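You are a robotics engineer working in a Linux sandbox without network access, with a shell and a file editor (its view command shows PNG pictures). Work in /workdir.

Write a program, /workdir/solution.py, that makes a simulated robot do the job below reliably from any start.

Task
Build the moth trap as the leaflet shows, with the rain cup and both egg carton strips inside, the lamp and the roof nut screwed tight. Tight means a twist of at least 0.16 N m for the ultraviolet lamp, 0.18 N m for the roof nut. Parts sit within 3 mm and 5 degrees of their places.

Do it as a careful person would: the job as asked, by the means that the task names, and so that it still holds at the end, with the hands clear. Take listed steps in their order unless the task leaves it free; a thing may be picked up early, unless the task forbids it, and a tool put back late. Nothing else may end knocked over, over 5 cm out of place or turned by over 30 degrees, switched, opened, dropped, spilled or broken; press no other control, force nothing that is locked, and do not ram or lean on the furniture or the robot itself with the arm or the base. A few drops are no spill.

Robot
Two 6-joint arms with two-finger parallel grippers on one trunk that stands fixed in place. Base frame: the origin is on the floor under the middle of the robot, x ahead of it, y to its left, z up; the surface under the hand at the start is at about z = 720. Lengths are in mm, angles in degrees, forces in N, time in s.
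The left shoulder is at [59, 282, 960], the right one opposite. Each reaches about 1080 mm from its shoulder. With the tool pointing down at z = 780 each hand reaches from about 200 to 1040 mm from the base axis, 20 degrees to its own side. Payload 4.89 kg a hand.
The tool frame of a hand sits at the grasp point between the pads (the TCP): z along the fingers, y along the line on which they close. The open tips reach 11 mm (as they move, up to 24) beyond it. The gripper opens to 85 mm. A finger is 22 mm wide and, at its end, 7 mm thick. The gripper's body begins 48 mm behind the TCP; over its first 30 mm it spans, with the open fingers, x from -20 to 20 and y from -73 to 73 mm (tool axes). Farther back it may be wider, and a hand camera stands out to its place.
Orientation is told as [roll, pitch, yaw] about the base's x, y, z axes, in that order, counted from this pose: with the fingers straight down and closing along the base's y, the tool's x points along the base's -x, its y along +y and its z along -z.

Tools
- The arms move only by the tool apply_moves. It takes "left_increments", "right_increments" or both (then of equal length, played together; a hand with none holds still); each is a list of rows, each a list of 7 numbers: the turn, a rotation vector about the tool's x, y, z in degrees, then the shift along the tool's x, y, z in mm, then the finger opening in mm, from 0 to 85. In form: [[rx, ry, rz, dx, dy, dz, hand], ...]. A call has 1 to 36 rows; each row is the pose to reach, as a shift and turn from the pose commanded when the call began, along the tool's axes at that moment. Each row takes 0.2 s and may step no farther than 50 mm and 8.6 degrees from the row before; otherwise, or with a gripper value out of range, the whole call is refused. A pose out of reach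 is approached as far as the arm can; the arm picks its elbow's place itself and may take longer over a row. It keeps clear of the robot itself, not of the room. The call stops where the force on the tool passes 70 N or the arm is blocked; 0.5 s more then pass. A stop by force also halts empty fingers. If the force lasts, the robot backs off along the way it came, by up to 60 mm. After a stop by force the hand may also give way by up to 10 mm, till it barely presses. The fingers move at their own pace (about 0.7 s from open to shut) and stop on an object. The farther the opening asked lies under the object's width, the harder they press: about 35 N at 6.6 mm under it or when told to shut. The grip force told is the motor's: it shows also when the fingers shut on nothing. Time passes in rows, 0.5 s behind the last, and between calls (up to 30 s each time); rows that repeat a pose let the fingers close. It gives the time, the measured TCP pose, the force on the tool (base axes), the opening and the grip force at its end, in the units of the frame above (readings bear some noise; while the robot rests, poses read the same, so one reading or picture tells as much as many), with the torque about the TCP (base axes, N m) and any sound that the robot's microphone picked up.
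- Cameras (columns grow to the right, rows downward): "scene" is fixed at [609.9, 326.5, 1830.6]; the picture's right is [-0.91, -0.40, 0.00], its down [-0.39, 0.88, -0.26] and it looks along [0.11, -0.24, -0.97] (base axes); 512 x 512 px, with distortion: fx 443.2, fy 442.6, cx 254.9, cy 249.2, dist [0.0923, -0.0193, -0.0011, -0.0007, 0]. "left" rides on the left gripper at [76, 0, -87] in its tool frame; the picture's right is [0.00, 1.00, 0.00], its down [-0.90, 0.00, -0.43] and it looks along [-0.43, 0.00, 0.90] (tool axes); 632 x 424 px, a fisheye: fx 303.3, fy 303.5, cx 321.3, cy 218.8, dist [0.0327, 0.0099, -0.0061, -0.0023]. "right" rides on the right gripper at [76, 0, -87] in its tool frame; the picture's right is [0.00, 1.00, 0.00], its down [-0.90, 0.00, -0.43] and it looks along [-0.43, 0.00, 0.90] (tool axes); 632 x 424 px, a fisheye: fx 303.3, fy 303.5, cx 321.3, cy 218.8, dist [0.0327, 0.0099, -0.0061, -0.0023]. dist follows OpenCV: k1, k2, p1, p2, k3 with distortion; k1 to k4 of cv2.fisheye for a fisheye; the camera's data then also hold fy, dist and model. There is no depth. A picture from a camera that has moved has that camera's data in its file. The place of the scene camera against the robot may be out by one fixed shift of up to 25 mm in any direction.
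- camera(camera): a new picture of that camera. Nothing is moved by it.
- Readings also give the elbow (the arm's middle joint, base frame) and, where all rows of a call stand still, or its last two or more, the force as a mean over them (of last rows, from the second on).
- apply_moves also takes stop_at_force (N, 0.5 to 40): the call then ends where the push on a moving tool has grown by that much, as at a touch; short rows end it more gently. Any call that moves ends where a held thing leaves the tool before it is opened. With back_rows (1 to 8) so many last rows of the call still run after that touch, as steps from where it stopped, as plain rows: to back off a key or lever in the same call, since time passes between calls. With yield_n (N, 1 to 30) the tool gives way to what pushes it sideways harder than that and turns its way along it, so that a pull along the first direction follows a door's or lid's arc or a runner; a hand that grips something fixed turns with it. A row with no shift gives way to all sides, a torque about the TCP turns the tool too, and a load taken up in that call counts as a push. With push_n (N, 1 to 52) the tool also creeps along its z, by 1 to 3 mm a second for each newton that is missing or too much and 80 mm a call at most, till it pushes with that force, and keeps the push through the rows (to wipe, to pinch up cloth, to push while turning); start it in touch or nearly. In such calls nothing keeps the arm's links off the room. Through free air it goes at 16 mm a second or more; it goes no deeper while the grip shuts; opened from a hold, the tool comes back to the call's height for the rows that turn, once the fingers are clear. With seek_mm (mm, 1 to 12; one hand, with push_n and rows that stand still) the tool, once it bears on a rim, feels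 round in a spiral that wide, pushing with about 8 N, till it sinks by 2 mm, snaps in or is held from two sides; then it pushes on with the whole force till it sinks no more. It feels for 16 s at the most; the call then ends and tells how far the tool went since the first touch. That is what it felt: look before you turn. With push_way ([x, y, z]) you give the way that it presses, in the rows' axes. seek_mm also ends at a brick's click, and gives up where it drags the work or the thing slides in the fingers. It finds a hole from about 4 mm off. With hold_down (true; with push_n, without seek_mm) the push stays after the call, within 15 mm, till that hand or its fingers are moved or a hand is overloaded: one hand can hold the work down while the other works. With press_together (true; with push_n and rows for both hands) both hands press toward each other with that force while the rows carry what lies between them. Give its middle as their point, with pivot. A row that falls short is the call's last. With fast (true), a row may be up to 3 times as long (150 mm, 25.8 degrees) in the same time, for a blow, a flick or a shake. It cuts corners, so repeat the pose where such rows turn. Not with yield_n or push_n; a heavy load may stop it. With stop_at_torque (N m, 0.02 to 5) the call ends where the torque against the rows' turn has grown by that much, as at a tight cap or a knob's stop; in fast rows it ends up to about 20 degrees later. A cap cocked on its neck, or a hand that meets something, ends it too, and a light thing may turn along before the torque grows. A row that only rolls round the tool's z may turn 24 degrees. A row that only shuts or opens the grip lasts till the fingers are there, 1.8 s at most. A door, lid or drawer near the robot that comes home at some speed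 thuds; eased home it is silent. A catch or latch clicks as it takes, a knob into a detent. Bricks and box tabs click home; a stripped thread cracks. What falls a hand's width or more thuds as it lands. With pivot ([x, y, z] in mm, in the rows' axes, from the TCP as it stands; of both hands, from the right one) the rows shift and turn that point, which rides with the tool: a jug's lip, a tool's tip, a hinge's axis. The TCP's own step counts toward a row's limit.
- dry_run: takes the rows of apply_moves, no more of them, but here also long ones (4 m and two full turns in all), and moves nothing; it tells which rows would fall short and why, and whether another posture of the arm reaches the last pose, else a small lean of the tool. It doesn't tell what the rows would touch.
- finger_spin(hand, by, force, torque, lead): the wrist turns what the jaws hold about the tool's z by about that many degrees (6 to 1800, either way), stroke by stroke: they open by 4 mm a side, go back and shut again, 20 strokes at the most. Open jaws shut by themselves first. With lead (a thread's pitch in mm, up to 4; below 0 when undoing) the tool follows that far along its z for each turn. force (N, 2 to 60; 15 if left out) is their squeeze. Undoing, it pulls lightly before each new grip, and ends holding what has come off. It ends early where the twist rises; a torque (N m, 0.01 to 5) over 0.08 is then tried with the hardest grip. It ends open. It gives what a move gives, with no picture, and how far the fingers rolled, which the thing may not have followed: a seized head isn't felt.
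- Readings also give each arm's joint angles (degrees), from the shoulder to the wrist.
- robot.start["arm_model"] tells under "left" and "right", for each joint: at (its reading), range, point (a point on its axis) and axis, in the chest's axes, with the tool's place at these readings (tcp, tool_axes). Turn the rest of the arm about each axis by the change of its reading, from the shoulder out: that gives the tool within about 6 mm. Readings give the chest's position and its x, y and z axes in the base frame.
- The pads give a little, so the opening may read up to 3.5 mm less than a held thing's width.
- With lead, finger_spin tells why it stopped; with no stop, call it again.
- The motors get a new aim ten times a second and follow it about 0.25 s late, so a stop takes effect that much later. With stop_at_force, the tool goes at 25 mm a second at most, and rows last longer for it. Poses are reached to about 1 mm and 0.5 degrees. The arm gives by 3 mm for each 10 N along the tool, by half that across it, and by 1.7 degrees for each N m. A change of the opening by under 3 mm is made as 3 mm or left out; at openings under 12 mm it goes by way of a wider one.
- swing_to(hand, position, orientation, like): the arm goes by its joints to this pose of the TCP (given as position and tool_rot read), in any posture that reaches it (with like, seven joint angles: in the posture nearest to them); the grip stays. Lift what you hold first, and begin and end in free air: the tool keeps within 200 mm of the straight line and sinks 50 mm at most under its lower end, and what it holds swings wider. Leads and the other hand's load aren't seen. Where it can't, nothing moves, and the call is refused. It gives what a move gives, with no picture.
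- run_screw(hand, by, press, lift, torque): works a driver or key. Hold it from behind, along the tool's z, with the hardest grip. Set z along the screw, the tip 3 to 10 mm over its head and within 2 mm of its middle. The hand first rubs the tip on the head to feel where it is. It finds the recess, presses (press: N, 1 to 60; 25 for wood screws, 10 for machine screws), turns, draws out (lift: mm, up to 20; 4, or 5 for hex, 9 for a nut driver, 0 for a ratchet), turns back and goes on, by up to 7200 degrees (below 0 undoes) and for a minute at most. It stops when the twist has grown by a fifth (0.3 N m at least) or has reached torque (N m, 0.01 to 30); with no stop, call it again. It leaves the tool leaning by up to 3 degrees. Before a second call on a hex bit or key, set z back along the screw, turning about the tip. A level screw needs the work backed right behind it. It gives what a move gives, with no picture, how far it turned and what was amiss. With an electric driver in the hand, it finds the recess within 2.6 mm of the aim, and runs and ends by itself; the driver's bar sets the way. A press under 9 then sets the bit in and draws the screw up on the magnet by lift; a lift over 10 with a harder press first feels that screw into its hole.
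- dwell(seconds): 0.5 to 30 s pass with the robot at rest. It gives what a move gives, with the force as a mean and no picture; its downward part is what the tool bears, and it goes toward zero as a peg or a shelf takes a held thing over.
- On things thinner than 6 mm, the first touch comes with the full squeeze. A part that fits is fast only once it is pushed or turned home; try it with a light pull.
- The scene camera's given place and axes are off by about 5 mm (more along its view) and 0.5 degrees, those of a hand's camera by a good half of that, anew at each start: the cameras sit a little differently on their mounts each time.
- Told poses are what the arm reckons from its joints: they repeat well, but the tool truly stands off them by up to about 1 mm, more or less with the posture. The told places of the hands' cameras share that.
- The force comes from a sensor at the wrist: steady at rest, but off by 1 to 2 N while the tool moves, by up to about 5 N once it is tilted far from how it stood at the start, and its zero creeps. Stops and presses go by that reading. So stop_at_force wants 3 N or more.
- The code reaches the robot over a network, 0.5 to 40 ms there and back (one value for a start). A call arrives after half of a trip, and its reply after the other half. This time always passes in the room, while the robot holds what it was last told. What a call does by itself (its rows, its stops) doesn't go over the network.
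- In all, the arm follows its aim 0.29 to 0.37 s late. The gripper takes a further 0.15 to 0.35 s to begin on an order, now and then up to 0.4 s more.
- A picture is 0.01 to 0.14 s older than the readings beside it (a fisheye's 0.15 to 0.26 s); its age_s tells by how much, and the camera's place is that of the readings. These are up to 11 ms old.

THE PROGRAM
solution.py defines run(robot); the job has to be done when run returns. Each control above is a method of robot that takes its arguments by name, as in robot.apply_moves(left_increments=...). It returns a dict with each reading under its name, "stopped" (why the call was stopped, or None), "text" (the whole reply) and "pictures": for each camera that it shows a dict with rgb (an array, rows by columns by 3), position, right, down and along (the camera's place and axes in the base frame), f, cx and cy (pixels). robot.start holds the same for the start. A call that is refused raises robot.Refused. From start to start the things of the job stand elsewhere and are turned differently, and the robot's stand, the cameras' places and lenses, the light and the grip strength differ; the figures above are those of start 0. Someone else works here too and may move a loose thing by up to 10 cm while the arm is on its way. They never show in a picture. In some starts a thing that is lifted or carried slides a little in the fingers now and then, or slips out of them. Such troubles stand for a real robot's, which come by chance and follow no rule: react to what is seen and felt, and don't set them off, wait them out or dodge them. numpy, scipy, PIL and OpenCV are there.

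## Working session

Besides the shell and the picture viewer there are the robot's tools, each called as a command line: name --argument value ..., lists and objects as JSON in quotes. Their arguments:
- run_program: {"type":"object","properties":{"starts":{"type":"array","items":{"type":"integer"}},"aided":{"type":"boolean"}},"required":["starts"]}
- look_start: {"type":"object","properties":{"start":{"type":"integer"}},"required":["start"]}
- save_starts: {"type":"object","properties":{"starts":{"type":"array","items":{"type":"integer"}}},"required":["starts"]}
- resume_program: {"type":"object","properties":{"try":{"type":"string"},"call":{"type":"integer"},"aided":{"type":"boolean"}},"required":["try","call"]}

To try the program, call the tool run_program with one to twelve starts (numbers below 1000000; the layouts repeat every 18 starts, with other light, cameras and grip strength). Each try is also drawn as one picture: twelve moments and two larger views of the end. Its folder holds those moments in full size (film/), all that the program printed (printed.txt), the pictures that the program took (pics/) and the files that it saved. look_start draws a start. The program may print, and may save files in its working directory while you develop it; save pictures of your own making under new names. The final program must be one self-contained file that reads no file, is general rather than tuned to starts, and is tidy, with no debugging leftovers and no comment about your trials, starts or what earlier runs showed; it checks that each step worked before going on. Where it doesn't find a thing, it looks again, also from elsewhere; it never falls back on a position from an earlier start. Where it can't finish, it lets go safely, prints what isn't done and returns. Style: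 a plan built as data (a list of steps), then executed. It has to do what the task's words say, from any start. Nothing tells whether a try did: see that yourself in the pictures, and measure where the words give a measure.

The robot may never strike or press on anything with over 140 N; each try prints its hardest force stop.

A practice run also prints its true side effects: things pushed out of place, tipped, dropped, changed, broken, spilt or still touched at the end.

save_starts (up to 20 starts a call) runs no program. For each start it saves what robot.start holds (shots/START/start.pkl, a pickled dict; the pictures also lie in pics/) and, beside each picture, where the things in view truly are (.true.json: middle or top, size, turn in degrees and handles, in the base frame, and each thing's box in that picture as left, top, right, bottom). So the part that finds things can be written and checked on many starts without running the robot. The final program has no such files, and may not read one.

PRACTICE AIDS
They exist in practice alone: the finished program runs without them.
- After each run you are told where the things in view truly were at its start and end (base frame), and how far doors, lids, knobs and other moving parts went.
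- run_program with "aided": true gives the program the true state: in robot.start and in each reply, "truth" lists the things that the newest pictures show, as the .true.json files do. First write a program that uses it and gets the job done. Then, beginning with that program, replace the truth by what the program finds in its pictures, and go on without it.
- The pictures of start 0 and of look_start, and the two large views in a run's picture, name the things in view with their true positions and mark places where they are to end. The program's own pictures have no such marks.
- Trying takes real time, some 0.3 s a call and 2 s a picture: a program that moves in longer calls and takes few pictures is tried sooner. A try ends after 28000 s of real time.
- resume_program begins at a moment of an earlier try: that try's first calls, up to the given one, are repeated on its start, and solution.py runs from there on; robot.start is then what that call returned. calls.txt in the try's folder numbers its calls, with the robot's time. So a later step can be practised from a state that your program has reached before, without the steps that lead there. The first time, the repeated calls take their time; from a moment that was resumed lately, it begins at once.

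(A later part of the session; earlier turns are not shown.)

```bash
cd /workdir && ls && wc -l src/*.py && cat src/p4*.py
```

```text
__pycache__
best_lens.pkl
body.py
body_cam.py
body_drop.py
body_early.py
body_gap.py
body_inject.py
body_lay.py
body_probe.py
body_rel.py
body_strip.py
cf.py
dev.py
dev_hooks.py
dev_tail.py
e1.py
e2.py
e3.py
e4.py
e5.py
e6.py
e7.py
e8.py
e9.py
ed.py
ev.sh
f1.py
f2.py
f3.py
f4.py
f5.py
feas.py
g1.py
g2.py
g3.py
g4.py
g5.py
g6.py
h1.py
h2.py
lg.sh
lib0.py
lib1.py
lint.py
m2.py
m3.py
m4.py
m5.py
meas.py
mk.sh
mont.py
pics
pm.py
r1.py
r2.py
r3.py
r4.py
r5.py
rel.py
replay.py
runs
s86.pkl
sf.py
sh.py
shots
sm.sh
solution.py
src
src_v4
src_v5
src_v6
src_v7
src_v8
src_v8b
src_v9
st.sh
start0
sx.py
t1.py
t2.py
t3.py
tune.py
v
vis.py
x1.py
x2.py
z1.py
z10.py
z2.py
z3.py
z4.py
z5.py
z6.py
z7.py
z8.py
z9.py
   473 src/p1_geometry.py
   460 src/p2_vision.py
   151 src/p3_hand.py
   273 src/p4_bench.py
   483 src/p5_handling.py
   205 src/p6_job.py
    91 src/p7_plan.py
  2136 total


# ---------------------------------------------------------------- the bench and what stands on it

KIT = ((TUB, 1), (LID, 1), (ROOF, 1), (CUP, 1), (NUT, 1), (LAMP, 1), (STRIP, 2))
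# Places to look from, for the left hand (mirrored for the right): x, y, z, yaw, lean.
SURVEY = ((680, 340, 1020, 0, 2), (790, 330, 1000, 85, -8), (790, 330, 1000, -85, 0), (700, 70, 1000, 0, 0))
LOOKOUTS = ((870, 150, 980, -20, 8), (900, 420, 980, 0, 8), (640, 480, 1000, 10, -12), (620, 200, 1000, -15, -12),
            (760, 0, 1000, -60, -5), (820, 520, 1000, 70, -5))


def standing(pose, z):
    """The pose, set upright with its foot at z."""
    return upright(pose[0, 3], pose[1, 3], z, yaw_of(pose))


class Bench:
    """The two hands, and what is known about the parts on the table."""

    def __init__(self, robot):
        self.hands = [Hand(robot, 'left'), Hand(robot, 'right')]
        self.parts = []
        self.table = TABLE_GUESS
        self.table_room = None      # map: how far each spot of the table is from its edge or from foreign things

    def loose(self, shape):
        return [part for part in self.parts if part.shape is shape and not part.fitted]

    def fitted(self, shape):
        return [part for part in self.parts if part.shape is shape and part.fitted]

    def besides(self, *parts):
        """The other parts that stand on the table or sit in the trap."""
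        return [part for part in self.parts if part not in parts and not self.holder(part) and not part.fallen]

    def travel(self, hand, target):
        """Takes the hand to the target, high enough to clear what stands near its way."""
        for other in self.hands:
            home = tool_pose(480, 500 * other.sign, 1020, 0)
            if other is not hand and other.sign * (other.pose[1, 3] - target[1, 3]) < 480 and apart(other.pose, home) > 20:
                self.cruise(other, home)
        self.cruise(hand, target)

    def clear_level(self, hand, way, lean=0.0):
        """How high the tool must be at these places for it and its load to clear what stands there."""
        zones = [(140, -40), (80, tip_reach(hand.gap))]         # how far each part of the hand reaches out, and down
        if max(lean, tilt_of(hand.pose)) > 26:
            zones += [(140, 15), (300, -60)]
        if hand.load:
            points = carried(hand.grasp, corners(hand.load.shape.solids))
            if hand.load.fallen:
                zones.append(np.linalg.norm(points, axis=1).max() + [14, 0])
            else:
                zones.append((np.linalg.norm(hand.load.shape.half) + 14, hand.pose[2, 3] - hand.load.bottom))
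        level = self.table + max(hang for _, hang in zones) + 12
        for part in self.besides():
            distance = level_distance(part.shape.half, carried(inverse(part.pose), way)).min()
            level = max([level] + [part.top + hang + 18 for radius, hang in zones if distance < radius])
        return level

    def cruise(self, hand, target):
        way = np.array([hand.pose] + hand.path(target, 15))[:, :3, 3]
        level = max(way[0, 2], way[-1, 2], self.clear_level(hand, way, tilt_of(target)))
        step = 25 if hand.load else 45
        if level > way[0, 2] + 4:
            hand.rise(level - way[0, 2], step)
        if level > way[-1, 2] + 4:
            hand.go(hand.drawn_in(shift(z=level - way[-1, 2]) @ target), step)
        if way[-1, 2] < self.clear_level(hand, way[-1:], tilt_of(target)) - 4:
            hand.sink(target)
        else:
            hand.go(target, step)

    def look_from(self, hand, place):
        x, y, z, yaw, lean = place
        self.travel(hand, hand.drawn_in(tool_pose(x, y * hand.sign, z, yaw * hand.sign, lean)))
        return hand.look()

    def spot(self, views, shape, count=1, area=FIELD):
        """Adds up to count parts of this kind that the views show standing on the table."""
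        z = self.table + shape.stands
        fits = detect(views, shape, z, area, count, self.parts)
        self.parts += [Part(shape, standing(found.pose, z)) for found in fits]
        return len(fits)

    def spot_rack(self, views, lamp):
        """Adds the rack and its vanes, which stand in a row beside the lamp."""
        z = self.table + VANE.stands
        guesses = [upright(*lamp.pose[:2, 3], z, yaw) @ shift(y=-RACK_SOCKET) for yaw in range(0, 360, 4)]
        found = max((fit(best_views(views, ROW, guess, 2), ROW, guess, STANDING, 5, [lamp]) for guess in guesses),
                    key=lambda f: f.support * f.score)
        if found.good and apart(found.pose @ shift(y=RACK_SOCKET), lamp.pose) < 8:
            self.parts += [Part(VANE, standing(found.pose, z) @ shift(y=y)) for y in RACK_SLOTS]
            self.parts.append(Part(RACK, standing(found.pose, self.table)))

    def spot_kit(self, views):
        """Adds what the views show of the parts that are still missing; tells whether all are known."""
        for shape, count in KIT:
            if len(self.loose(shape)) < count:
                self.spot(views, shape, count - len(self.loose(shape)))
        if self.loose(LAMP) and not self.loose(RACK):
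            self.spot_rack(views, self.loose(LAMP)[0])
        return bool(self.loose(RACK)) and all(len(self.loose(shape)) == count for shape, count in KIT)

    def survey(self):
        """Looks over the table, finds the parts and works out how the cameras sit."""
        views = {hand: [self.look_from(hand, place) for place in SURVEY] for hand in self.hands}
        for own in views.values():
            learn_table_colour(own)
            find_pads(own)
        every = [view for own in views.values() for view in own]
        self.spot_kit(every)
        marks = [part for part in self.parts if part.shape in (TUB, LID, ROOF, CUP, NUT, LAMP)]
        self.table = np.mean([calibrate(own, marks, self.table) for own in views.values()])
        for part in self.parts:
            part.pose = standing(part.pose, self.table + part.shape.stands)
        for place, hand in [(place, hand) for place in LOOKOUTS for hand in self.hands]:
            if self.spot_kit(every):
                break
            every.append(self.look_from(hand, place))
        self.map_table(every)

    def map_table(self, views):
        """Maps the table: the wide, smooth stretch of its colour, with the gaps that the parts leave in it."""
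        speck, bulge = np.ones((9, 9), np.uint8), np.ones((21, 121), np.uint8)
        masks = [np.uint8(view.from_above(self.table, FIELD, 'wood')[1] > 0.5) for view in views]
        wood = np.max([cv2.morphologyEx(mask, cv2.MORPH_OPEN, speck) for mask in masks], axis=0)
        cells = np.dstack([*(np.indices(wood.shape) + 0.5) * CELL, np.zeros(wood.shape)]) + [FIELD[0], FIELD[2], 0]
        for part in self.parts:
            wood |= level_distance(part.shape.half, carried(inverse(part.pose), cells)) < 15 + 0.25 * part.shape.height
        wood = cv2.morphologyEx(wood, cv2.MORPH_CLOSE, speck)
        wood &= cv2.morphologyEx(np.uint8(binary_fill_holes(wood)), cv2.MORPH_OPEN, bulge)
        self.table_room = cv2.distanceTransform(wood, cv2.DIST_L2, 5) * CELL

    def on_table(self, points):
        """How far the points are from the table's edge and from foreign things."""
        cells = ((points[..., :2] - [FIELD[0], FIELD[2]]) / CELL).astype(int).clip(0, np.array(self.table_room.shape) - 1)
        return self.table_room[cells[..., 0], cells[..., 1]]

    def find(self, shape):
        """A loose part of this kind; if none is known, it is looked for from one place after another."""
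        views = []
        for place, hand in [(place, hand) for place in LOOKOUTS + SURVEY for hand in self.hands]:
            if self.loose(shape):
                break
            views.append(self.look_from(hand, place))
            self.spot(views, shape)
        if not self.loose(shape):
            raise Trouble(f'the {shape.name} was not found')
        return self.loose(shape)[0]

    def holder(self, part):
        return next((hand for hand in self.hands if hand.load is part), None)

    def nearest_hand(self, pose):
        return min(self.hands, key=lambda hand: math.hypot(*(pose[:2, 3] - hand.shoulder[:2])))

    def measure_rack(self, views):
        rack = self.loose(RACK)[0]
        found = fit(views, RACK, rack.pose, STANDING, 12, self.besides(rack))
        if found.good and found.count > 50:
            self.note_seen(rack, found.pose, self.table)

    def look_round(self, x, y, height):
        """Three views of a place, from different sides."""
        hand, views = self.nearest_hand(shift(x, y)), []
        hand.opening = 85
        for swing in (0, 70, -70):
            tool = hand.drawn_in(tool_pose(x, y, self.table + height, math.degrees(math.atan2(y - hand.shoulder[1], x)) + swing))
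            self.travel(hand, hand.drawn_in(shift(z=max(0, self.clear_level(hand, tool[None, :3, 3]) - tool[2, 3])) @ tool))
            views.append(hand.look())
        return views

    def find_standing(self, views, part, area):
        """The best fit of a lost part that stands upright: where it was before, on the table or on another part."""
        others = self.besides(part)
        before = fit(views, part.shape, part.pose if part.fitted else part.origin, NEAR, 5, others)
        fits = [before] if before.good and before.count > 70 else []
        if part.shape is not VANE:
            level = detect(views, part.shape, part.pose[2, 3] if part.fitted else self.table, area, 1, others)
            fits += [f for f in level if self.on_table(f.pose[:3, 3]) > 0]
            for under in [other for other in others if other.shape.deck and not part.fitted]:
                on_top = detect(views, part.shape, under.pose[2, 3] + under.shape.deck, area, 1, self.besides(part, under))
                fits += [f for f in on_top if level_distance(under.shape.half, (inverse(under.pose) @ f.pose)[:3, 3]) < 0]
        return max(fits, key=lambda f: f.score, default=None)

    def locate(self, views, part, x, y):
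        """Finds a lost part in the views of a place, standing or fallen; tells whether it was there."""
        area, others = (x - 240, x + 240, y - 240, y + 240), self.besides(part)
        stands = self.find_standing(views, part, area)
        if not part.fitted and not (stands and stands.support > part.shape.proof + 0.2):
            fits = detect_fallen(views, part.shape, self.table, area, others, lambda points: self.on_table(points) > 2)
            lies = max(fits, key=lambda f: f.score, default=None)
            if lies and not (stands and stands.score > 0.85 * lies.score):
                part.pose, part.lost, part.fallen = lies.pose, False, True
                if part.shape is VANE and tilt_of(part.pose) < 3 and abs(part.bottom - self.table - VANE.stands) < 3:
                    part.pose, part.fallen = upright(*part.middle[:2], self.table + VANE.stands, yaw_of(part.pose)), False
                return True
        if stands:
            self.note_seen(part, stands.pose, stands.pose[2, 3])
            part.lost = part.fallen = False
        return bool(stands)

    def search(self, part):
        """Looks for a lost part, first where it was last seen and then all over the table; gives the views of it."""
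        last = part.middle[:2]
        elsewhere = sorted(lattice((700, 900), (-520, 620), spacing=290), key=lambda place: np.linalg.norm(place - last))
        if not (part.fitted or part.fallen):
            part.origin, part.fallen = part.pose, True
        for x, y in [last] + elsewhere:
            views = self.look_round(x, y, 185 + part.shape.half[0])
            if self.locate(views, part, x, y):
                return views
        raise Lost(part, 'was not found again')

    def shift_part(self, part, pose):
        """Notes a new pose for a part; what is fitted to it goes along."""
        change = pose @ inverse(part.pose)
        for moved in [p for p in self.parts if p.fitted] if part.fitted else [part]:
            moved.pose = change @ moved.pose

    def note_seen(self, part, pose, z):
        """Notes where a part was seen to stand; of the headings that look alike, it keeps the nearest to its last."""
        turned = wrap(yaw_of(pose) - yaw_of(part.pose), part.shape.period) if part.shape.period else 0
        self.shift_part(part, upright(*pose[:2, 3], z, yaw_of(part.pose) + turned))

    def look(self, hand):
        """Takes a picture, and measures in it whether the hand's load has slid."""
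        view = hand.look()
        if hand.load and hand.load.shape is not VANE and not hand.load.fallen:      # a vane is seen edge on
            seen = view.tool @ hand.grasp_seen
            fits = [fit([view], hand.load.shape, shift(z=-drop) @ seen, SLID, 3.5, self.besides()) for drop in range(0, 16, 2)]
            found = max(fits, key=lambda f: f.score)
            drop = seen[2, 3] - found.pose[2, 3]
            if drop > 1.5 and found.good and (found.score > 1.1 * fits[0].score or seen[2, 3] - fits[0].pose[2, 3] > 1.5):
                hand.note_slide(drop)
        if hand.load:
            view.held = Part(hand.load.shape, hand.load.pose)
        return view

    def look_down_on(self, hand, part, tool, aside=0.0):
        """Looks at a part with the hand turned and as high as at this pose, but with the camera
        over the part's middle, or so far beside it, as nearly as the arm can."""
        way = (part.pose - tool @ hand.lens.mount)[:3, 3] * [1, 1, 0]
        sideways = tool[:3, 1] * math.copysign(aside, tool[:3, 1] @ (hand.shoulder - tool[:3, 3]))
        tool = hand.drawn_in(shift(*(way + sideways)) @ tool)
        self.travel(hand, hand.drawn_in(shift(z=max(0, self.clear_level(hand, tool[None, :3, 3]) - tool[2, 3])) @ tool))
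        return self.look(hand)

    def refine(self, views, part):
        """Measures a part closely from two sides; tells whether it stands where it was last seen."""
        others = self.besides(part)
        near = fit(views[-1:], part.shape, part.pose, UPRIGHT, 5, others)
        if near.expected > 40 and near.support < 0.44:
            return False
        found = fit(views, part.shape, part.pose, UPRIGHT, 3.5, others)
        if found.good:
            self.note_seen(part, found.pose, found.pose[2, 3])
        return found.good

    def follow(self, view, part):
        """Measures a part that someone may have moved; tells how far it is from where it was last seen."""
        before, others = part.pose, self.besides(part)
        found = max((fit([view], part.shape, before, UPRIGHT, span, others) for span in (8, 3.5)), key=lambda f: f.score)
        if found.support < 0.75 and part.shape is not VANE:
            x, y, z = before[:3, 3]
            for elsewhere in detect([view], part.shape, z, (x - 160, x + 160, y - 160, y + 160), 1, others):
                if elsewhere.score > 1.15 * found.score and self.on_table(elsewhere.pose[:3, 3]) > 0:
                    found = elsewhere
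        if not found.good:
            raise Lost(part, 'is not where it was')
        self.note_seen(part, found.pose, before[2, 3])
        return apart(before, part.pose)
```

```bash
cd /workdir && cat src/p5*.py
```

```text
# ---------------------------------------------------------------- picking up and putting down

HIGH_LOOK, LOW_LOOK = 110, 32       # how far over the grip the hand stops to look
SPIRAL = [0.65 * k ** 0.5 * np.array([math.cos(2.4 * k), math.sin(2.4 * k)]) for k in range(16)]


def grips(grip, leans):
    """Tool poses, in the part's frame, at which the fingers can shut on it."""
    def height(lean):           # of the pads' middle, with their lowest corner as high as the tips should be
        return grip.tips + 11 * (abs(math.sin(math.radians(lean))) + abs(math.cos(math.radians(lean))))
    return [turn(z=yaw) @ tool_pose(0, offset, height(lean), 0, lean) @ shift(z=11 - tip_reach(grip.width))
            for lean in leans for yaw in grip.yaws for offset in grip.offsets]


def likenesses(shape, pose):
    """The poses in which the part would look the same."""
    return [pose @ turn(z=yaw) for yaw in np.arange(0, 360, shape.period or 30)]


def effort(bench, hand, part, tool, headroom, opening=None):
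    """How awkward it is to bring the hand down to this pose; infinite where it cannot be done.
    Until the part is gripped, some room is kept in reserve."""
    reserve = 0 if hand.load is part else 3
    if -tool[2, 2] < math.cos(math.radians(MOST_LEAN + 3 - reserve)) or not hand.reaches(shift(z=headroom) @ tool, reserve):
        return math.inf
    points = gripper_points(part.grip.opening if opening is None else opening)
    if carried(tool, points[points[:, 2] < -15])[:, 2].min() < bench.table + 5 + reserve:
        return math.inf
    points = np.vstack([carried(tool, points)] + [hand.underside(tool)] * (tilt_of(tool) > 20))
    room = room_around(points, bench.besides(part))
    if room < 1 + reserve * (not part.fallen):
        return math.inf
    return 0.04 * abs(hand.posture(tool)[1]) + 0.5 * tilt_of(tool) + 0.01 * tilt_of(tool) ** 2 + 2 * max(0, 16 - room)


@dataclass
class Goal:
    """Where a part may be put."""
    poses: list
    headroom: float = 45        # from how far over them the part comes down


def best_pose(bench, hand, part, grasp, goal):
    """The least effort with which the part, so held, can be put at the goal, and its pose then."""
    efforts = [effort(bench, hand, part, pose @ inverse(grasp), goal.headroom) for pose in goal.poses]
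    return min(efforts), goal.poses[int(np.argmin(efforts))]


def choose_grip(bench, part, options, goal, hands=None):
    """The hand and the grip that suit best both for taking the part and for putting it at the goal."""
    ways = sorted(((effort(bench, hand, part, part.pose @ grip, HIGH_LOOK), index, hand, grip)
                   for hand in hands or bench.hands for index, grip in enumerate(options)), key=lambda way: way[:2])
    least, best = math.inf, None
    for taking, _, hand, grip in ways:
        if taking < least:
            total = taking + best_pose(bench, hand, part, inverse(grip), goal)[0]
            if total < least:
                least, best = total, (hand, grip)
    return best


def approach(bench, hand, part, grip):
    """Brings the open hand down round the part, measuring it on the way; tells whether it kept its place."""
    hand.opening = 85
    high = bench.look_down_on(hand, part, shift(z=HIGH_LOOK) @ part.pose @ grip, 70 * (part.shape is VANE))
    if bench.follow(high, part) > 15:
        return False
    hand.opening = max(part.grip.opening, 50)
    bench.travel(hand, shift(z=LOW_LOOK + 16 * (part.shape is TUB)) @ part.pose @ grip)
    if not bench.refine([high, bench.look(hand)], part):
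        return False
    hand.opening = part.grip.opening
    hand.go(shift(z=LOW_LOOK) @ part.pose @ grip)
    hand.move(part.pose @ grip, 3, stop_at_force=6)
    if np.linalg.norm((hand.pose - part.pose @ grip)[:3, 3]) > 3:
        raise Trouble(f'the fingers do not get round the {part.shape.name}')
    return True


def shut_on(bench, hand, part, grip):
    """Shuts the fingers on the part, which they centre and square, and notes how it sits."""
    hold = part.grip
    hand.set_opening(max(0, hold.width - hold.squeeze))
    if abs(hand.gap - hold.width) > min(3.7, 0.6 * hold.width):
        raise Lost(part, 'is not between the fingers')
    view = hand.look()
    squared = standing(view.tool @ inverse(grip), part.pose[2, 3])
    along = upright(0, 0, 0, yaw_of(view.tool))[:3, 0]
    part.pose = shift(*along * (along @ (part.pose - squared)[:3, 3])) @ squared
    seen = fit([view], part.shape, part.pose, SLID, 3.5, bench.besides(part)).pose
    part.origin = part.pose
    hand.note_load(part, view.tool, seen)


def let_go(hand, part):
    hand.load = None
    hand.set_opening(max(part.grip.opening, min(85, hand.gap + 3.5)))
    if part.grip is VANE.grip:
        hand.set_opening(6)         # the pads stand it upright if it leans in its slot
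    hand.go(shift(z=LOW_LOOK + 10) @ hand.pose, 8)


def take(bench, part, options, goal, hands=None):
    """Shuts a hand on the part and gives that hand; None if no grip suits."""
    for _ in range(4):
        choice = choose_grip(bench, part, options, goal, hands)
        if not choice:
            return None
        hand, grip = choice
        if approach(bench, hand, part, grip):
            shut_on(bench, hand, part, grip)
            return hand
    raise Trouble(f'the {part.shape.name} does not keep still')


def lift(hand, height):
    hand.go(shift(z=height) @ hand.pose, 5, stop_at_force=40)


def hold_at(hand, pose, step=20.0):
    """Brings the load to this pose."""
    hand.go(pose @ inverse(hand.grasp), step)


def free_spots(bench, part, patch, keep_clear=(), roomy=32):
    """Clear spots of the table for a patch of points, near the part and within easy reach; best first."""
    spots = lattice((580, 940), (-560, 620), (bench.table, bench.table), spacing=15)
    points = spots[:, None] + patch
    others = bench.besides(part) + list(keep_clear)
    gaps = [level_distance(other.shape.half, carried(inverse(other.pose), points)).min(1) for other in others]
    clearances = [gap - 0.15 * other.shape.height for gap, other in zip(gaps, others)]
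    room = np.min([bench.on_table(points).min(1) + 10] + clearances, axis=0)
    hand = bench.holder(part) or bench.nearest_hand(part.pose)
    reach = np.linalg.norm((spots - hand.shoulder)[:, :2], axis=1)
    cost = 0.1 * np.linalg.norm(spots - part.middle, axis=1) + 2 * (reach - 850).clip(0) + 3 * (roomy - room).clip(0)
    cost += sum(10 * (150 - gap).clip(0) for gap, other in zip(gaps, others) if other.lost)     # it may now stand there
    cost[(room < 11) | (reach > 895)] = math.inf
    best = []
    while len(best) < 10 and cost.min() < math.inf:
        best.append(shift(*spots[cost.argmin()]))
        cost[np.linalg.norm(spots - best[-1][:3, 3], axis=1) < 70] = math.inf
    if not best:
        raise Trouble(f'there is no room for the {part.shape.name}')
    return best


def resting_place(bench, part, keep_clear=()):
    """Where a loose part can stand: a vane in an empty slot of the rack, any other on the table."""
    if part.shape is VANE:
        slots = [bench.loose(RACK)[0].pose @ shift(0, y, VANE.stands) for y in RACK_SLOTS]
        vanes = [other for other in bench.besides(part) if other.shape is VANE]
        return Goal([pose for slot in slots for pose in likenesses(VANE, slot) if all(apart(slot, v.pose) > 20 for v in vanes)], 60)
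    if part.fallen:
        spots = free_spots(bench, part, footprint((np.linalg.norm(part.shape.half),), np.eye(4)), roomy=50)
        return Goal([spot @ turn(z=yaw) for spot in spots for yaw in range(0, 360, 30)])
    heading, hand = turn(z=yaw_of(part.pose)), bench.holder(part)
    spots = free_spots(bench, part, footprint(part.shape.half, heading), keep_clear)
    goals = [Goal(likenesses(part.shape, spot @ heading)) for spot in spots]
    return next((goal for goal in goals if hand and best_pose(bench, hand, part, hand.grasp, goal)[0] < math.inf), goals[0])


def ring(radius, count):
    return [(radius * math.cos(a), radius * math.sin(a)) for a in np.arange(count) * 2 * np.pi / count]


def lower(hand, home, force):
    """Lowers the load until it meets this force; gives how far it then is over its home."""
    hand.move(shift(z=-7 - 0.3 * force) @ home @ inverse(hand.grasp), 1.0, stop_at_force=force)
    return hand.load.pose[2, 3] - home[2, 3]


@dataclass
class Socket:
    """How a part goes into its place.  The heights are counted from where it ends."""
    rim: float                  # at which it would rest on the rim
    inside: float = 4           # under which it is past the rim
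    force: float = 5            # that takes it there
    slack: float = 4            # how far it may slide in the fingers unseen
    feel: bool = True           # it can be set on the rim without tipping in the fingers
    thin: bool = False          # the rim is so thin that it must be laid across it


def over_rim(hand, socket, home):
    """A pose near home from which the load cannot go in."""
    if socket.thin:
        turned = [home @ turn(z=angle) for angle in (-25, 25)]
        return min(turned, key=lambda pose: abs(hand.posture(pose @ inverse(hand.grasp))[1]))
    return shift(*(5 * (home if hand.load.shape is VANE else hand.pose)[:3, 1])) @ home


def feel_in(hand, socket, home):
    """Lowers the load past the rim.  If it stops too high, a touch on the rim tells whether it has slid
    in the fingers, and then it is tried round about."""
    hold_at(hand, shift(z=socket.rim + socket.slack + 2) @ home)
    if lower(hand, home, socket.force) < socket.inside:
        return
    if socket.feel:
        hand.rise(socket.rim + 6, 3)
        beside = over_rim(hand, socket, home)
        hold_at(hand, shift(z=hand.load.pose[2, 3] - beside[2, 3]) @ beside)
        hand.note_slide(lower(hand, beside, 4) + (beside - home)[2, 3] - socket.rim)
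        for offset in SPIRAL:
            hand.rise(max(3, socket.rim + 3 - (hand.load.pose - home)[2, 3]), 2)
            hold_at(hand, shift(z=socket.rim + 3) @ home @ shift(*offset))
            if lower(hand, home @ shift(*offset), socket.force) < socket.inside:
                return
    raise Trouble(f'the {hand.load.shape.name} does not go into its place')


def rack_vane(bench, hand, slot):
    """Lowers the held vane, one corner first, into a slot of the rack; gives the vane's pose there."""
    rack, cant = bench.loose(RACK)[0], shift(z=2) @ turn(y=4)
    if slot[2, 2] < 0:
        slot, hand.grasp = slot @ END_FOR_END, hand.grasp @ END_FOR_END
    slot = inverse(rack.pose) @ slot
    bench.travel(hand, shift(z=45) @ rack.pose @ slot @ cant @ inverse(hand.grasp))
    view = hand.look()
    if hand.load.fallen:
        held = max((fit([view], VANE, view.tool @ hand.grasp, LOOSE / 2, span) for span in (5, 8)), key=lambda f: f.score)
        if held.support > 0.8:
            hand.grasp = inverse(view.tool) @ held.pose
    view.held = Part(VANE, view.tool @ hand.grasp)
    bench.measure_rack([view])
    feel_in(hand, Socket(RACK.height - VANE.stands, inside=7, force=6, slack=22), rack.pose @ slot @ cant)
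    return rack.pose @ slot


def put_down(bench, hand, goal):
    """Puts the load at the goal, on the table or in the rack, or else where it came from; and lets it go."""
    part = hand.load
    least, spot = best_pose(bench, hand, part, hand.grasp, goal)
    if least == math.inf:
        spot = hand.source @ hand.grasp
    if part.shape is VANE and tilt_of(spot) < 1:
        spot = part.origin = rack_vane(bench, hand, spot)
    else:
        bench.travel(hand, shift(z=20) @ spot @ inverse(hand.grasp))
        bench.look(hand)
        hand.move(shift(z=-8) @ spot @ inverse(hand.grasp), 1.0, stop_at_force=4)
    let_go(hand, part)
    part.pose, part.lost = spot, part.fallen


def set_aside(bench, part, keep_clear=()):
    """Moves a loose part to a clear spot within easy reach."""
    hand = take(bench, part, grips(part.grip, (0, -8, 8, -16, 16, -24, 24)), resting_place(bench, part, keep_clear))
    if not hand:
        raise Trouble(f'the {part.shape.name} cannot be gripped')
    lift(hand, 20)
    put_down(bench, hand, resting_place(bench, part, keep_clear))
    bench.follow(hand.look(), part)


# ---------------------------------------------------------------- picking up what has fallen

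def settle(bench, part):
    """Makes the pose of a fallen part level, and sets it on the table, where it nearly is so."""
    normal, middle = part.pose[:3, 1] * np.sign(part.pose[2, 1]), part.middle
    if part.shape is VANE and normal[2] > math.cos(math.radians(3)):
        part.pose = shift(*middle) @ turn(*np.degrees(np.cross(normal, [0, 0, 1]))) @ shift(*-middle) @ part.pose
    if part.bottom < bench.table + 3:
        part.pose = shift(z=bench.table - part.bottom) @ part.pose


def upwards(part, tool, height):
    """A step of the tool that gains this height.  At a strip it first keeps off the foot, where the cones are wider."""
    axis = part.pose[:3, 2] * (part.grip is BY_ANY_CONE)
    level, slant = axis * [1, 1, 0], max(0, -axis[2] - max(0, tool[:3, 2] @ axis))
    return [0, 0, height] + min(height, 30) * slant * level / max(level @ level, 0.1)


def clear_of_floor(part, grip):
    """The grip, raised until the finger tips stay over what the part lies on."""
    tool = part.pose @ grip
    floor = part.bottom + 2
    if part.shape is VANE:
        floor = max(part.bottom + 0.5, (tool @ shift(z=tip_reach(part.grip.width) - 11))[2, 3] - 5)
    lack = max(0, floor - carried(tool, finger_tips(part.grip.width))[:, 2].min())
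    return inverse(part.pose) @ shift(*upwards(part, tool, lack)) @ tool


def backed_off(part, grip, height):
    """The tool on its way to a fallen part: so far back from the grip, square to the line on which the fingers close.
    At a lying cone the fingers come down beyond its narrow end, and then slide onto it."""
    tool = part.pose @ clear_of_floor(part, grip)
    way = upwards(part, tool, height) + part.pose[:3, 2] * [13, 13, 0] * (part.grip is BY_ANY_CONE and height > 0)
    return shift(*(way - (way @ tool[:3, 1]) * tool[:3, 1])) @ tool


def worth_trying(bench, part, grip, margin):
    """Whether the hand can come down to this grip with this margin, and has not failed there before."""
    tool = part.pose @ grip
    if -tool[2, 2] < math.cos(math.radians(MOST_LEAN)) or abs(tool[2, 1]) > 0.53:
        return False
    if any(np.linalg.norm((tool - old)[:3, 2:] * [60, 1]) < 15 and abs(tool[:3, 1] @ old[:3, 1]) > 0.94 for old in part.failed):
        return False
    way = [backed_off(part, grip, height) for height in (0, 2, 10, 20, 30)]
    clouds = (gripper_points(part.grip.opening, spacing) for spacing in (11, 4))    # a wall may pass between coarse points
    return all(room_around(np.vstack([carried(pose, cloud) for pose in way]), bench.besides(part)) > margin for cloud in clouds)


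def grips_as_it_lies(part):
    """The grips by which a fallen part can be stood up."""
    if part.shape is STRIP and part.pose[2, 2] < -0.65:     # its foot covers the cones
        return []
    if part.shape in (LID, ROOF):       # by the round hub
        options = grips(replace(part.grip, yaws=Grip.yaws), range(-32, 33, 8))
    else:
        options = grips(part.grip, range(-180, 180, 4 if part.shape.period else 8))
    aslant = [grip for grip in options if abs(grip[2, 2]) < 0.8]
    alongs = {VANE: (12, -22), LAMP: (-15, -30, -40, -50, -62)}.get(part.shape, ())
    options += [shift(z=along) @ grip for grip in aslant for along in alongs]
    return options + [END_FOR_END @ grip for grip in options if part.shape is VANE]


def grips_by_a_corner(part):
    """Grips in which only a corner of the finger tips takes a cone of a lying strip, from above."""
    if part.shape is not STRIP:
        return []
    hold = part.grip
    turns = [tool_pose(0, 0, 0, yaw, lean * sign) for yaw in hold.yaws for sign in (-1, 1) for lean in range(72, 137, 4)]
    return [shift(x, 2 * np.sign(part.pose[2, 1]), hold.tips) @ way @ shift(11 * np.sign(way[2, 0]), 0, -tip_reach(hold.width))
            for x in hold.offsets for way in turns]


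def grips_anyhow(part):
    """Grips round the middle of a small part, or across a strip, whichever way it lies."""
    reach = tip_reach(part.grip.width)
    if part.shape is STRIP:
        turns = [turn(x=roll) @ tool_pose(0, 0, 0, yaw, lean)
                 for roll, lean in lattice((0, 345), (-90, 90), spacing=15) for yaw in (0, 180)]
        return [shift(x, 0, 19) @ way @ shift(z=6 + 9 * max(0, -way[2, 2]) - reach) for x in CONES for way in turns]
    return [inverse(part.pose) @ tool_pose(*part.middle, yaw, lean) @ turn(x=side) @ shift(z=8 - reach)
            for yaw, lean, side in lattice((0, 345), (-15, 30), (-30, 30), spacing=15) if part.shape in (CUP, NUT)]


def set_on_table(bench, part, spot, attitude):
    """The pose in which the part, in this attitude, touches the table with its middle over the spot."""
    pose = spot @ attitude @ shift(z=-part.shape.height / 2)
    return shift(z=bench.table - Part(part.shape, pose).bottom) @ pose


def open_spots(bench, part):
    size = math.hypot(part.shape.height / 2, part.shape.half[0])
    spots = free_spots(bench, part, footprint((size,), np.eye(4)), roomy=70)
    return [spot @ turn(z=yaw) for spot in spots for yaw in range(0, 360, 30)]


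def open_place(bench, part):
    """Poses on the open table in which the part lies as it does now."""
    return Goal([set_on_table(bench, part, spot, shift(*-part.pose[:3, 3]) @ part.pose) for spot in open_spots(bench, part)[:36]])


def lying_place(bench, part):
    """Poses on the open table in which the part lies so that it can be stood up."""
    turning = grips(replace(part.grip, yaws=(90, 270), offsets=(0,)), (-54, -36, 36, 54))

    def awkwardness(pose):
        laid = replace(part, pose=pose)
        efforts = [effort(bench, bench.nearest_hand(pose), laid, pose @ clear_of_floor(laid, grip), HIGH_LOOK) for grip in turning]
        return np.minimum(sorted(efforts)[:2], 200).sum()
    poses = [set_on_table(bench, part, spot, turn(x=tilt)) for spot in open_spots(bench, part) for tilt in (-90, 90)]
    return Goal(sorted(poses, key=awkwardness)[:40])


def reach_fallen(hand, part, grip):
    """Feels down until the open fingers are round a fallen part."""
    stages = ((30, 5, 6), (2 if part.grip is BY_ANY_CONE else 10, 3, 5), (-3 * (part.shape is VANE), 0.7, 4))
    if not all(hand.move(backed_off(part, grip, height), step, stop_at_force=force) for height, step, force in stages):
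        if hand.pose[2, 3] > backed_off(part, grip, 8)[2, 3] and hand.grip_force < 0.8:     # else it is wedged between the fingers
            raise Lost(part, 'cannot be reached')
        floor = carried(hand.pose, finger_tips(hand.gap))[:, 2].min()
        if part.shape is VANE and abs(floor - part.bottom) < 4:
            part.pose = shift(z=floor - part.bottom) @ part.pose
        hand.play([shift(z=0.4 + floor - carried(hand.pose, finger_tips(part.grip.width))[:, 2].min()) @ hand.pose] * 2)


def pick_up_fallen(bench, hand, part, grip, views):
    """Measures a fallen part once more from near by, grips it, and lifts it if it is as light as it should be."""
    hand.opening = 85
    part.failed.append(part.pose @ grip)
    bench.travel(hand, backed_off(part, grip, 70))
    found = fit(views + [hand.look()], part.shape, part.pose, LOOSE, 5, bench.besides(part))
    if not found.good:
        raise Lost(part, 'is not where it was')
    spin = six_of(inverse(part.pose) @ found.pose)[5] * (not part.shape.period)
    part.pose = found.pose @ turn(z=-spin)
    settle(bench, part)
    hand.set_opening(part.grip.opening)
    unloaded = hand.force[2]
    reach_fallen(hand, part, grip)
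    hand.set_opening(max(0, part.grip.width - part.grip.squeeze))
    if hand.grip_force < 8 and part.shape is not VANE:      # the fingers may be round a thinner bit of it
        hand.set_opening(max(0, 0.6 * part.grip.width - part.grip.squeeze))
    if hand.grip_force < 8:
        raise Lost(part, 'is not between the fingers')
    hand.note_load(part, hand.pose, part.pose)
    lift(hand, 9)
    if unloaded - hand.force[2] > 5.5:
        hand.go(hand.source, 2)
        let_go(hand, part)
        raise Lost(part, 'is caught on something')
    part.failed.pop()
    lift(hand, 21)


def choose_drag(bench, part):
    """The way out into the open for a part that is hemmed in, and a hand and a pose to draw it along there."""
    def room(way):
        spots = np.linspace(way / 6, way, 6) + [*part.middle[:2], bench.table]
        return sum(min(room_around(spot[None], bench.besides(part)), bench.on_table(spot) - 40, 70) for spot in spots)

    spots = [part.middle + x * part.pose[:3, 0] for x in (CONES if part.shape is STRIP else [0])]
    touches = [tool_pose(*spot, yaw, lean) @ shift(z=-tip_reach(0))
               for spot in spots for yaw, lean in lattice((0, 345), (-56, 56), spacing=14)]
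    ways = sorted(np.pad(ring(90, 16), ((0, 0), (0, 1))), key=room, reverse=True)[:5]
    if part.shape is STRIP and abs(part.pose[2, 2]) < 0.6:      # drawn towards its foot, it rolls upright
        ways.insert(0, part.pose[:3, 2] * [-52, -52, 0])
    turns = len(part.failed) % len(ways)
    for way in ways[turns:] + ways[:turns]:
        choices = [(max(effort(bench, hand, part, shift(*share * way) @ tool, 60, opening=0) for share in (0, 0.5, 1)), hand, tool)
                   for hand in bench.hands for tool in touches]
        least, hand, tool = min(choices, key=lambda choice: choice[0])
        if least < math.inf:
            return way, hand, tool
    raise Lost(part, 'cannot be gripped where it lies')


def drag_out(bench, part):
    """Presses the shut fingers lightly on a part that cannot be gripped, and draws it out into the open."""
    way, hand, tool = choose_drag(bench, part)
    part.failed.append(tool)
    hand.opening = 0
    bench.travel(hand, shift(z=20 + part.middle[2] - part.bottom) @ tool)
    for share in (0, 1 / 3, 2 / 3):
        hand.move(shift(*share * way) @ shift(z=-12) @ tool, 1.5, stop_at_force=4)
        if not hand.move(shift(*way / 3) @ shift(z=-1) @ hand.pose, 4, stop_at_force=12):
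            break
        hand.rise(2)
    hand.rise(30, 8)
    part.pose = shift(*way) @ part.pose


def stand_up(bench, part, views):
    """Stands a fallen part up; where that cannot be done in one move, takes it to where it can."""
    if not part.shape.period:       # round: its x axis is put level
        part.pose = part.pose @ turn(z=math.degrees(math.atan2(-part.pose[2, 0], part.pose[2, 1])))
    settle(bench, part)
    ways = (({VANE: BY_ITS_EDGES, STRIP: BY_ANY_CONE}, grips_as_it_lies, (resting_place, lying_place, open_place)),
            ({STRIP: CROSSWISE}, grips_anyhow, (open_place,)),
            ({STRIP: PINCHED}, grips_by_a_corner, (lying_place, open_place)))
    for margin, (holds, kind, places) in product((4, 1), ways):
        part.hold = holds.get(part.shape)
        options = [grip for grip in kind(part) if worth_trying(bench, part, grip, margin)]
        raised = [clear_of_floor(part, grip) for grip in options]
        for place in places if options else ():
            goal = place(bench, part)
            goal.poses += [pose @ END_FOR_END for pose in goal.poses if part.shape is VANE]
            choice = choose_grip(bench, part, raised, goal)
            if choice:
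                hand, grip = choice
                pick_up_fallen(bench, hand, part, next(plain for plain, high in zip(options, raised) if high is grip), views)
                put_down(bench, hand, goal)
                return
    drag_out(bench, part)


def retrieve(bench, part):
    """Finds a lost part, and sees to it that it stands where it can be taken."""
    if part.shape is VANE:
        bench.measure_rack(bench.look_round(*bench.loose(RACK)[0].middle[:2], 200))
    for _ in range(5):
        views = bench.search(part)
        if not part.fallen:
            return
        for tub in bench.fitted(TUB):
            if part.shape in (CUP, STRIP) and apart(tub.pose, part.pose) < 150:     # it may have been nudged
                bench.locate(views, tub, *tub.pose[:2, 3])
        part.lost = True
        stand_up(bench, part, views)
    raise Lost(part, 'does not stay upright')
```

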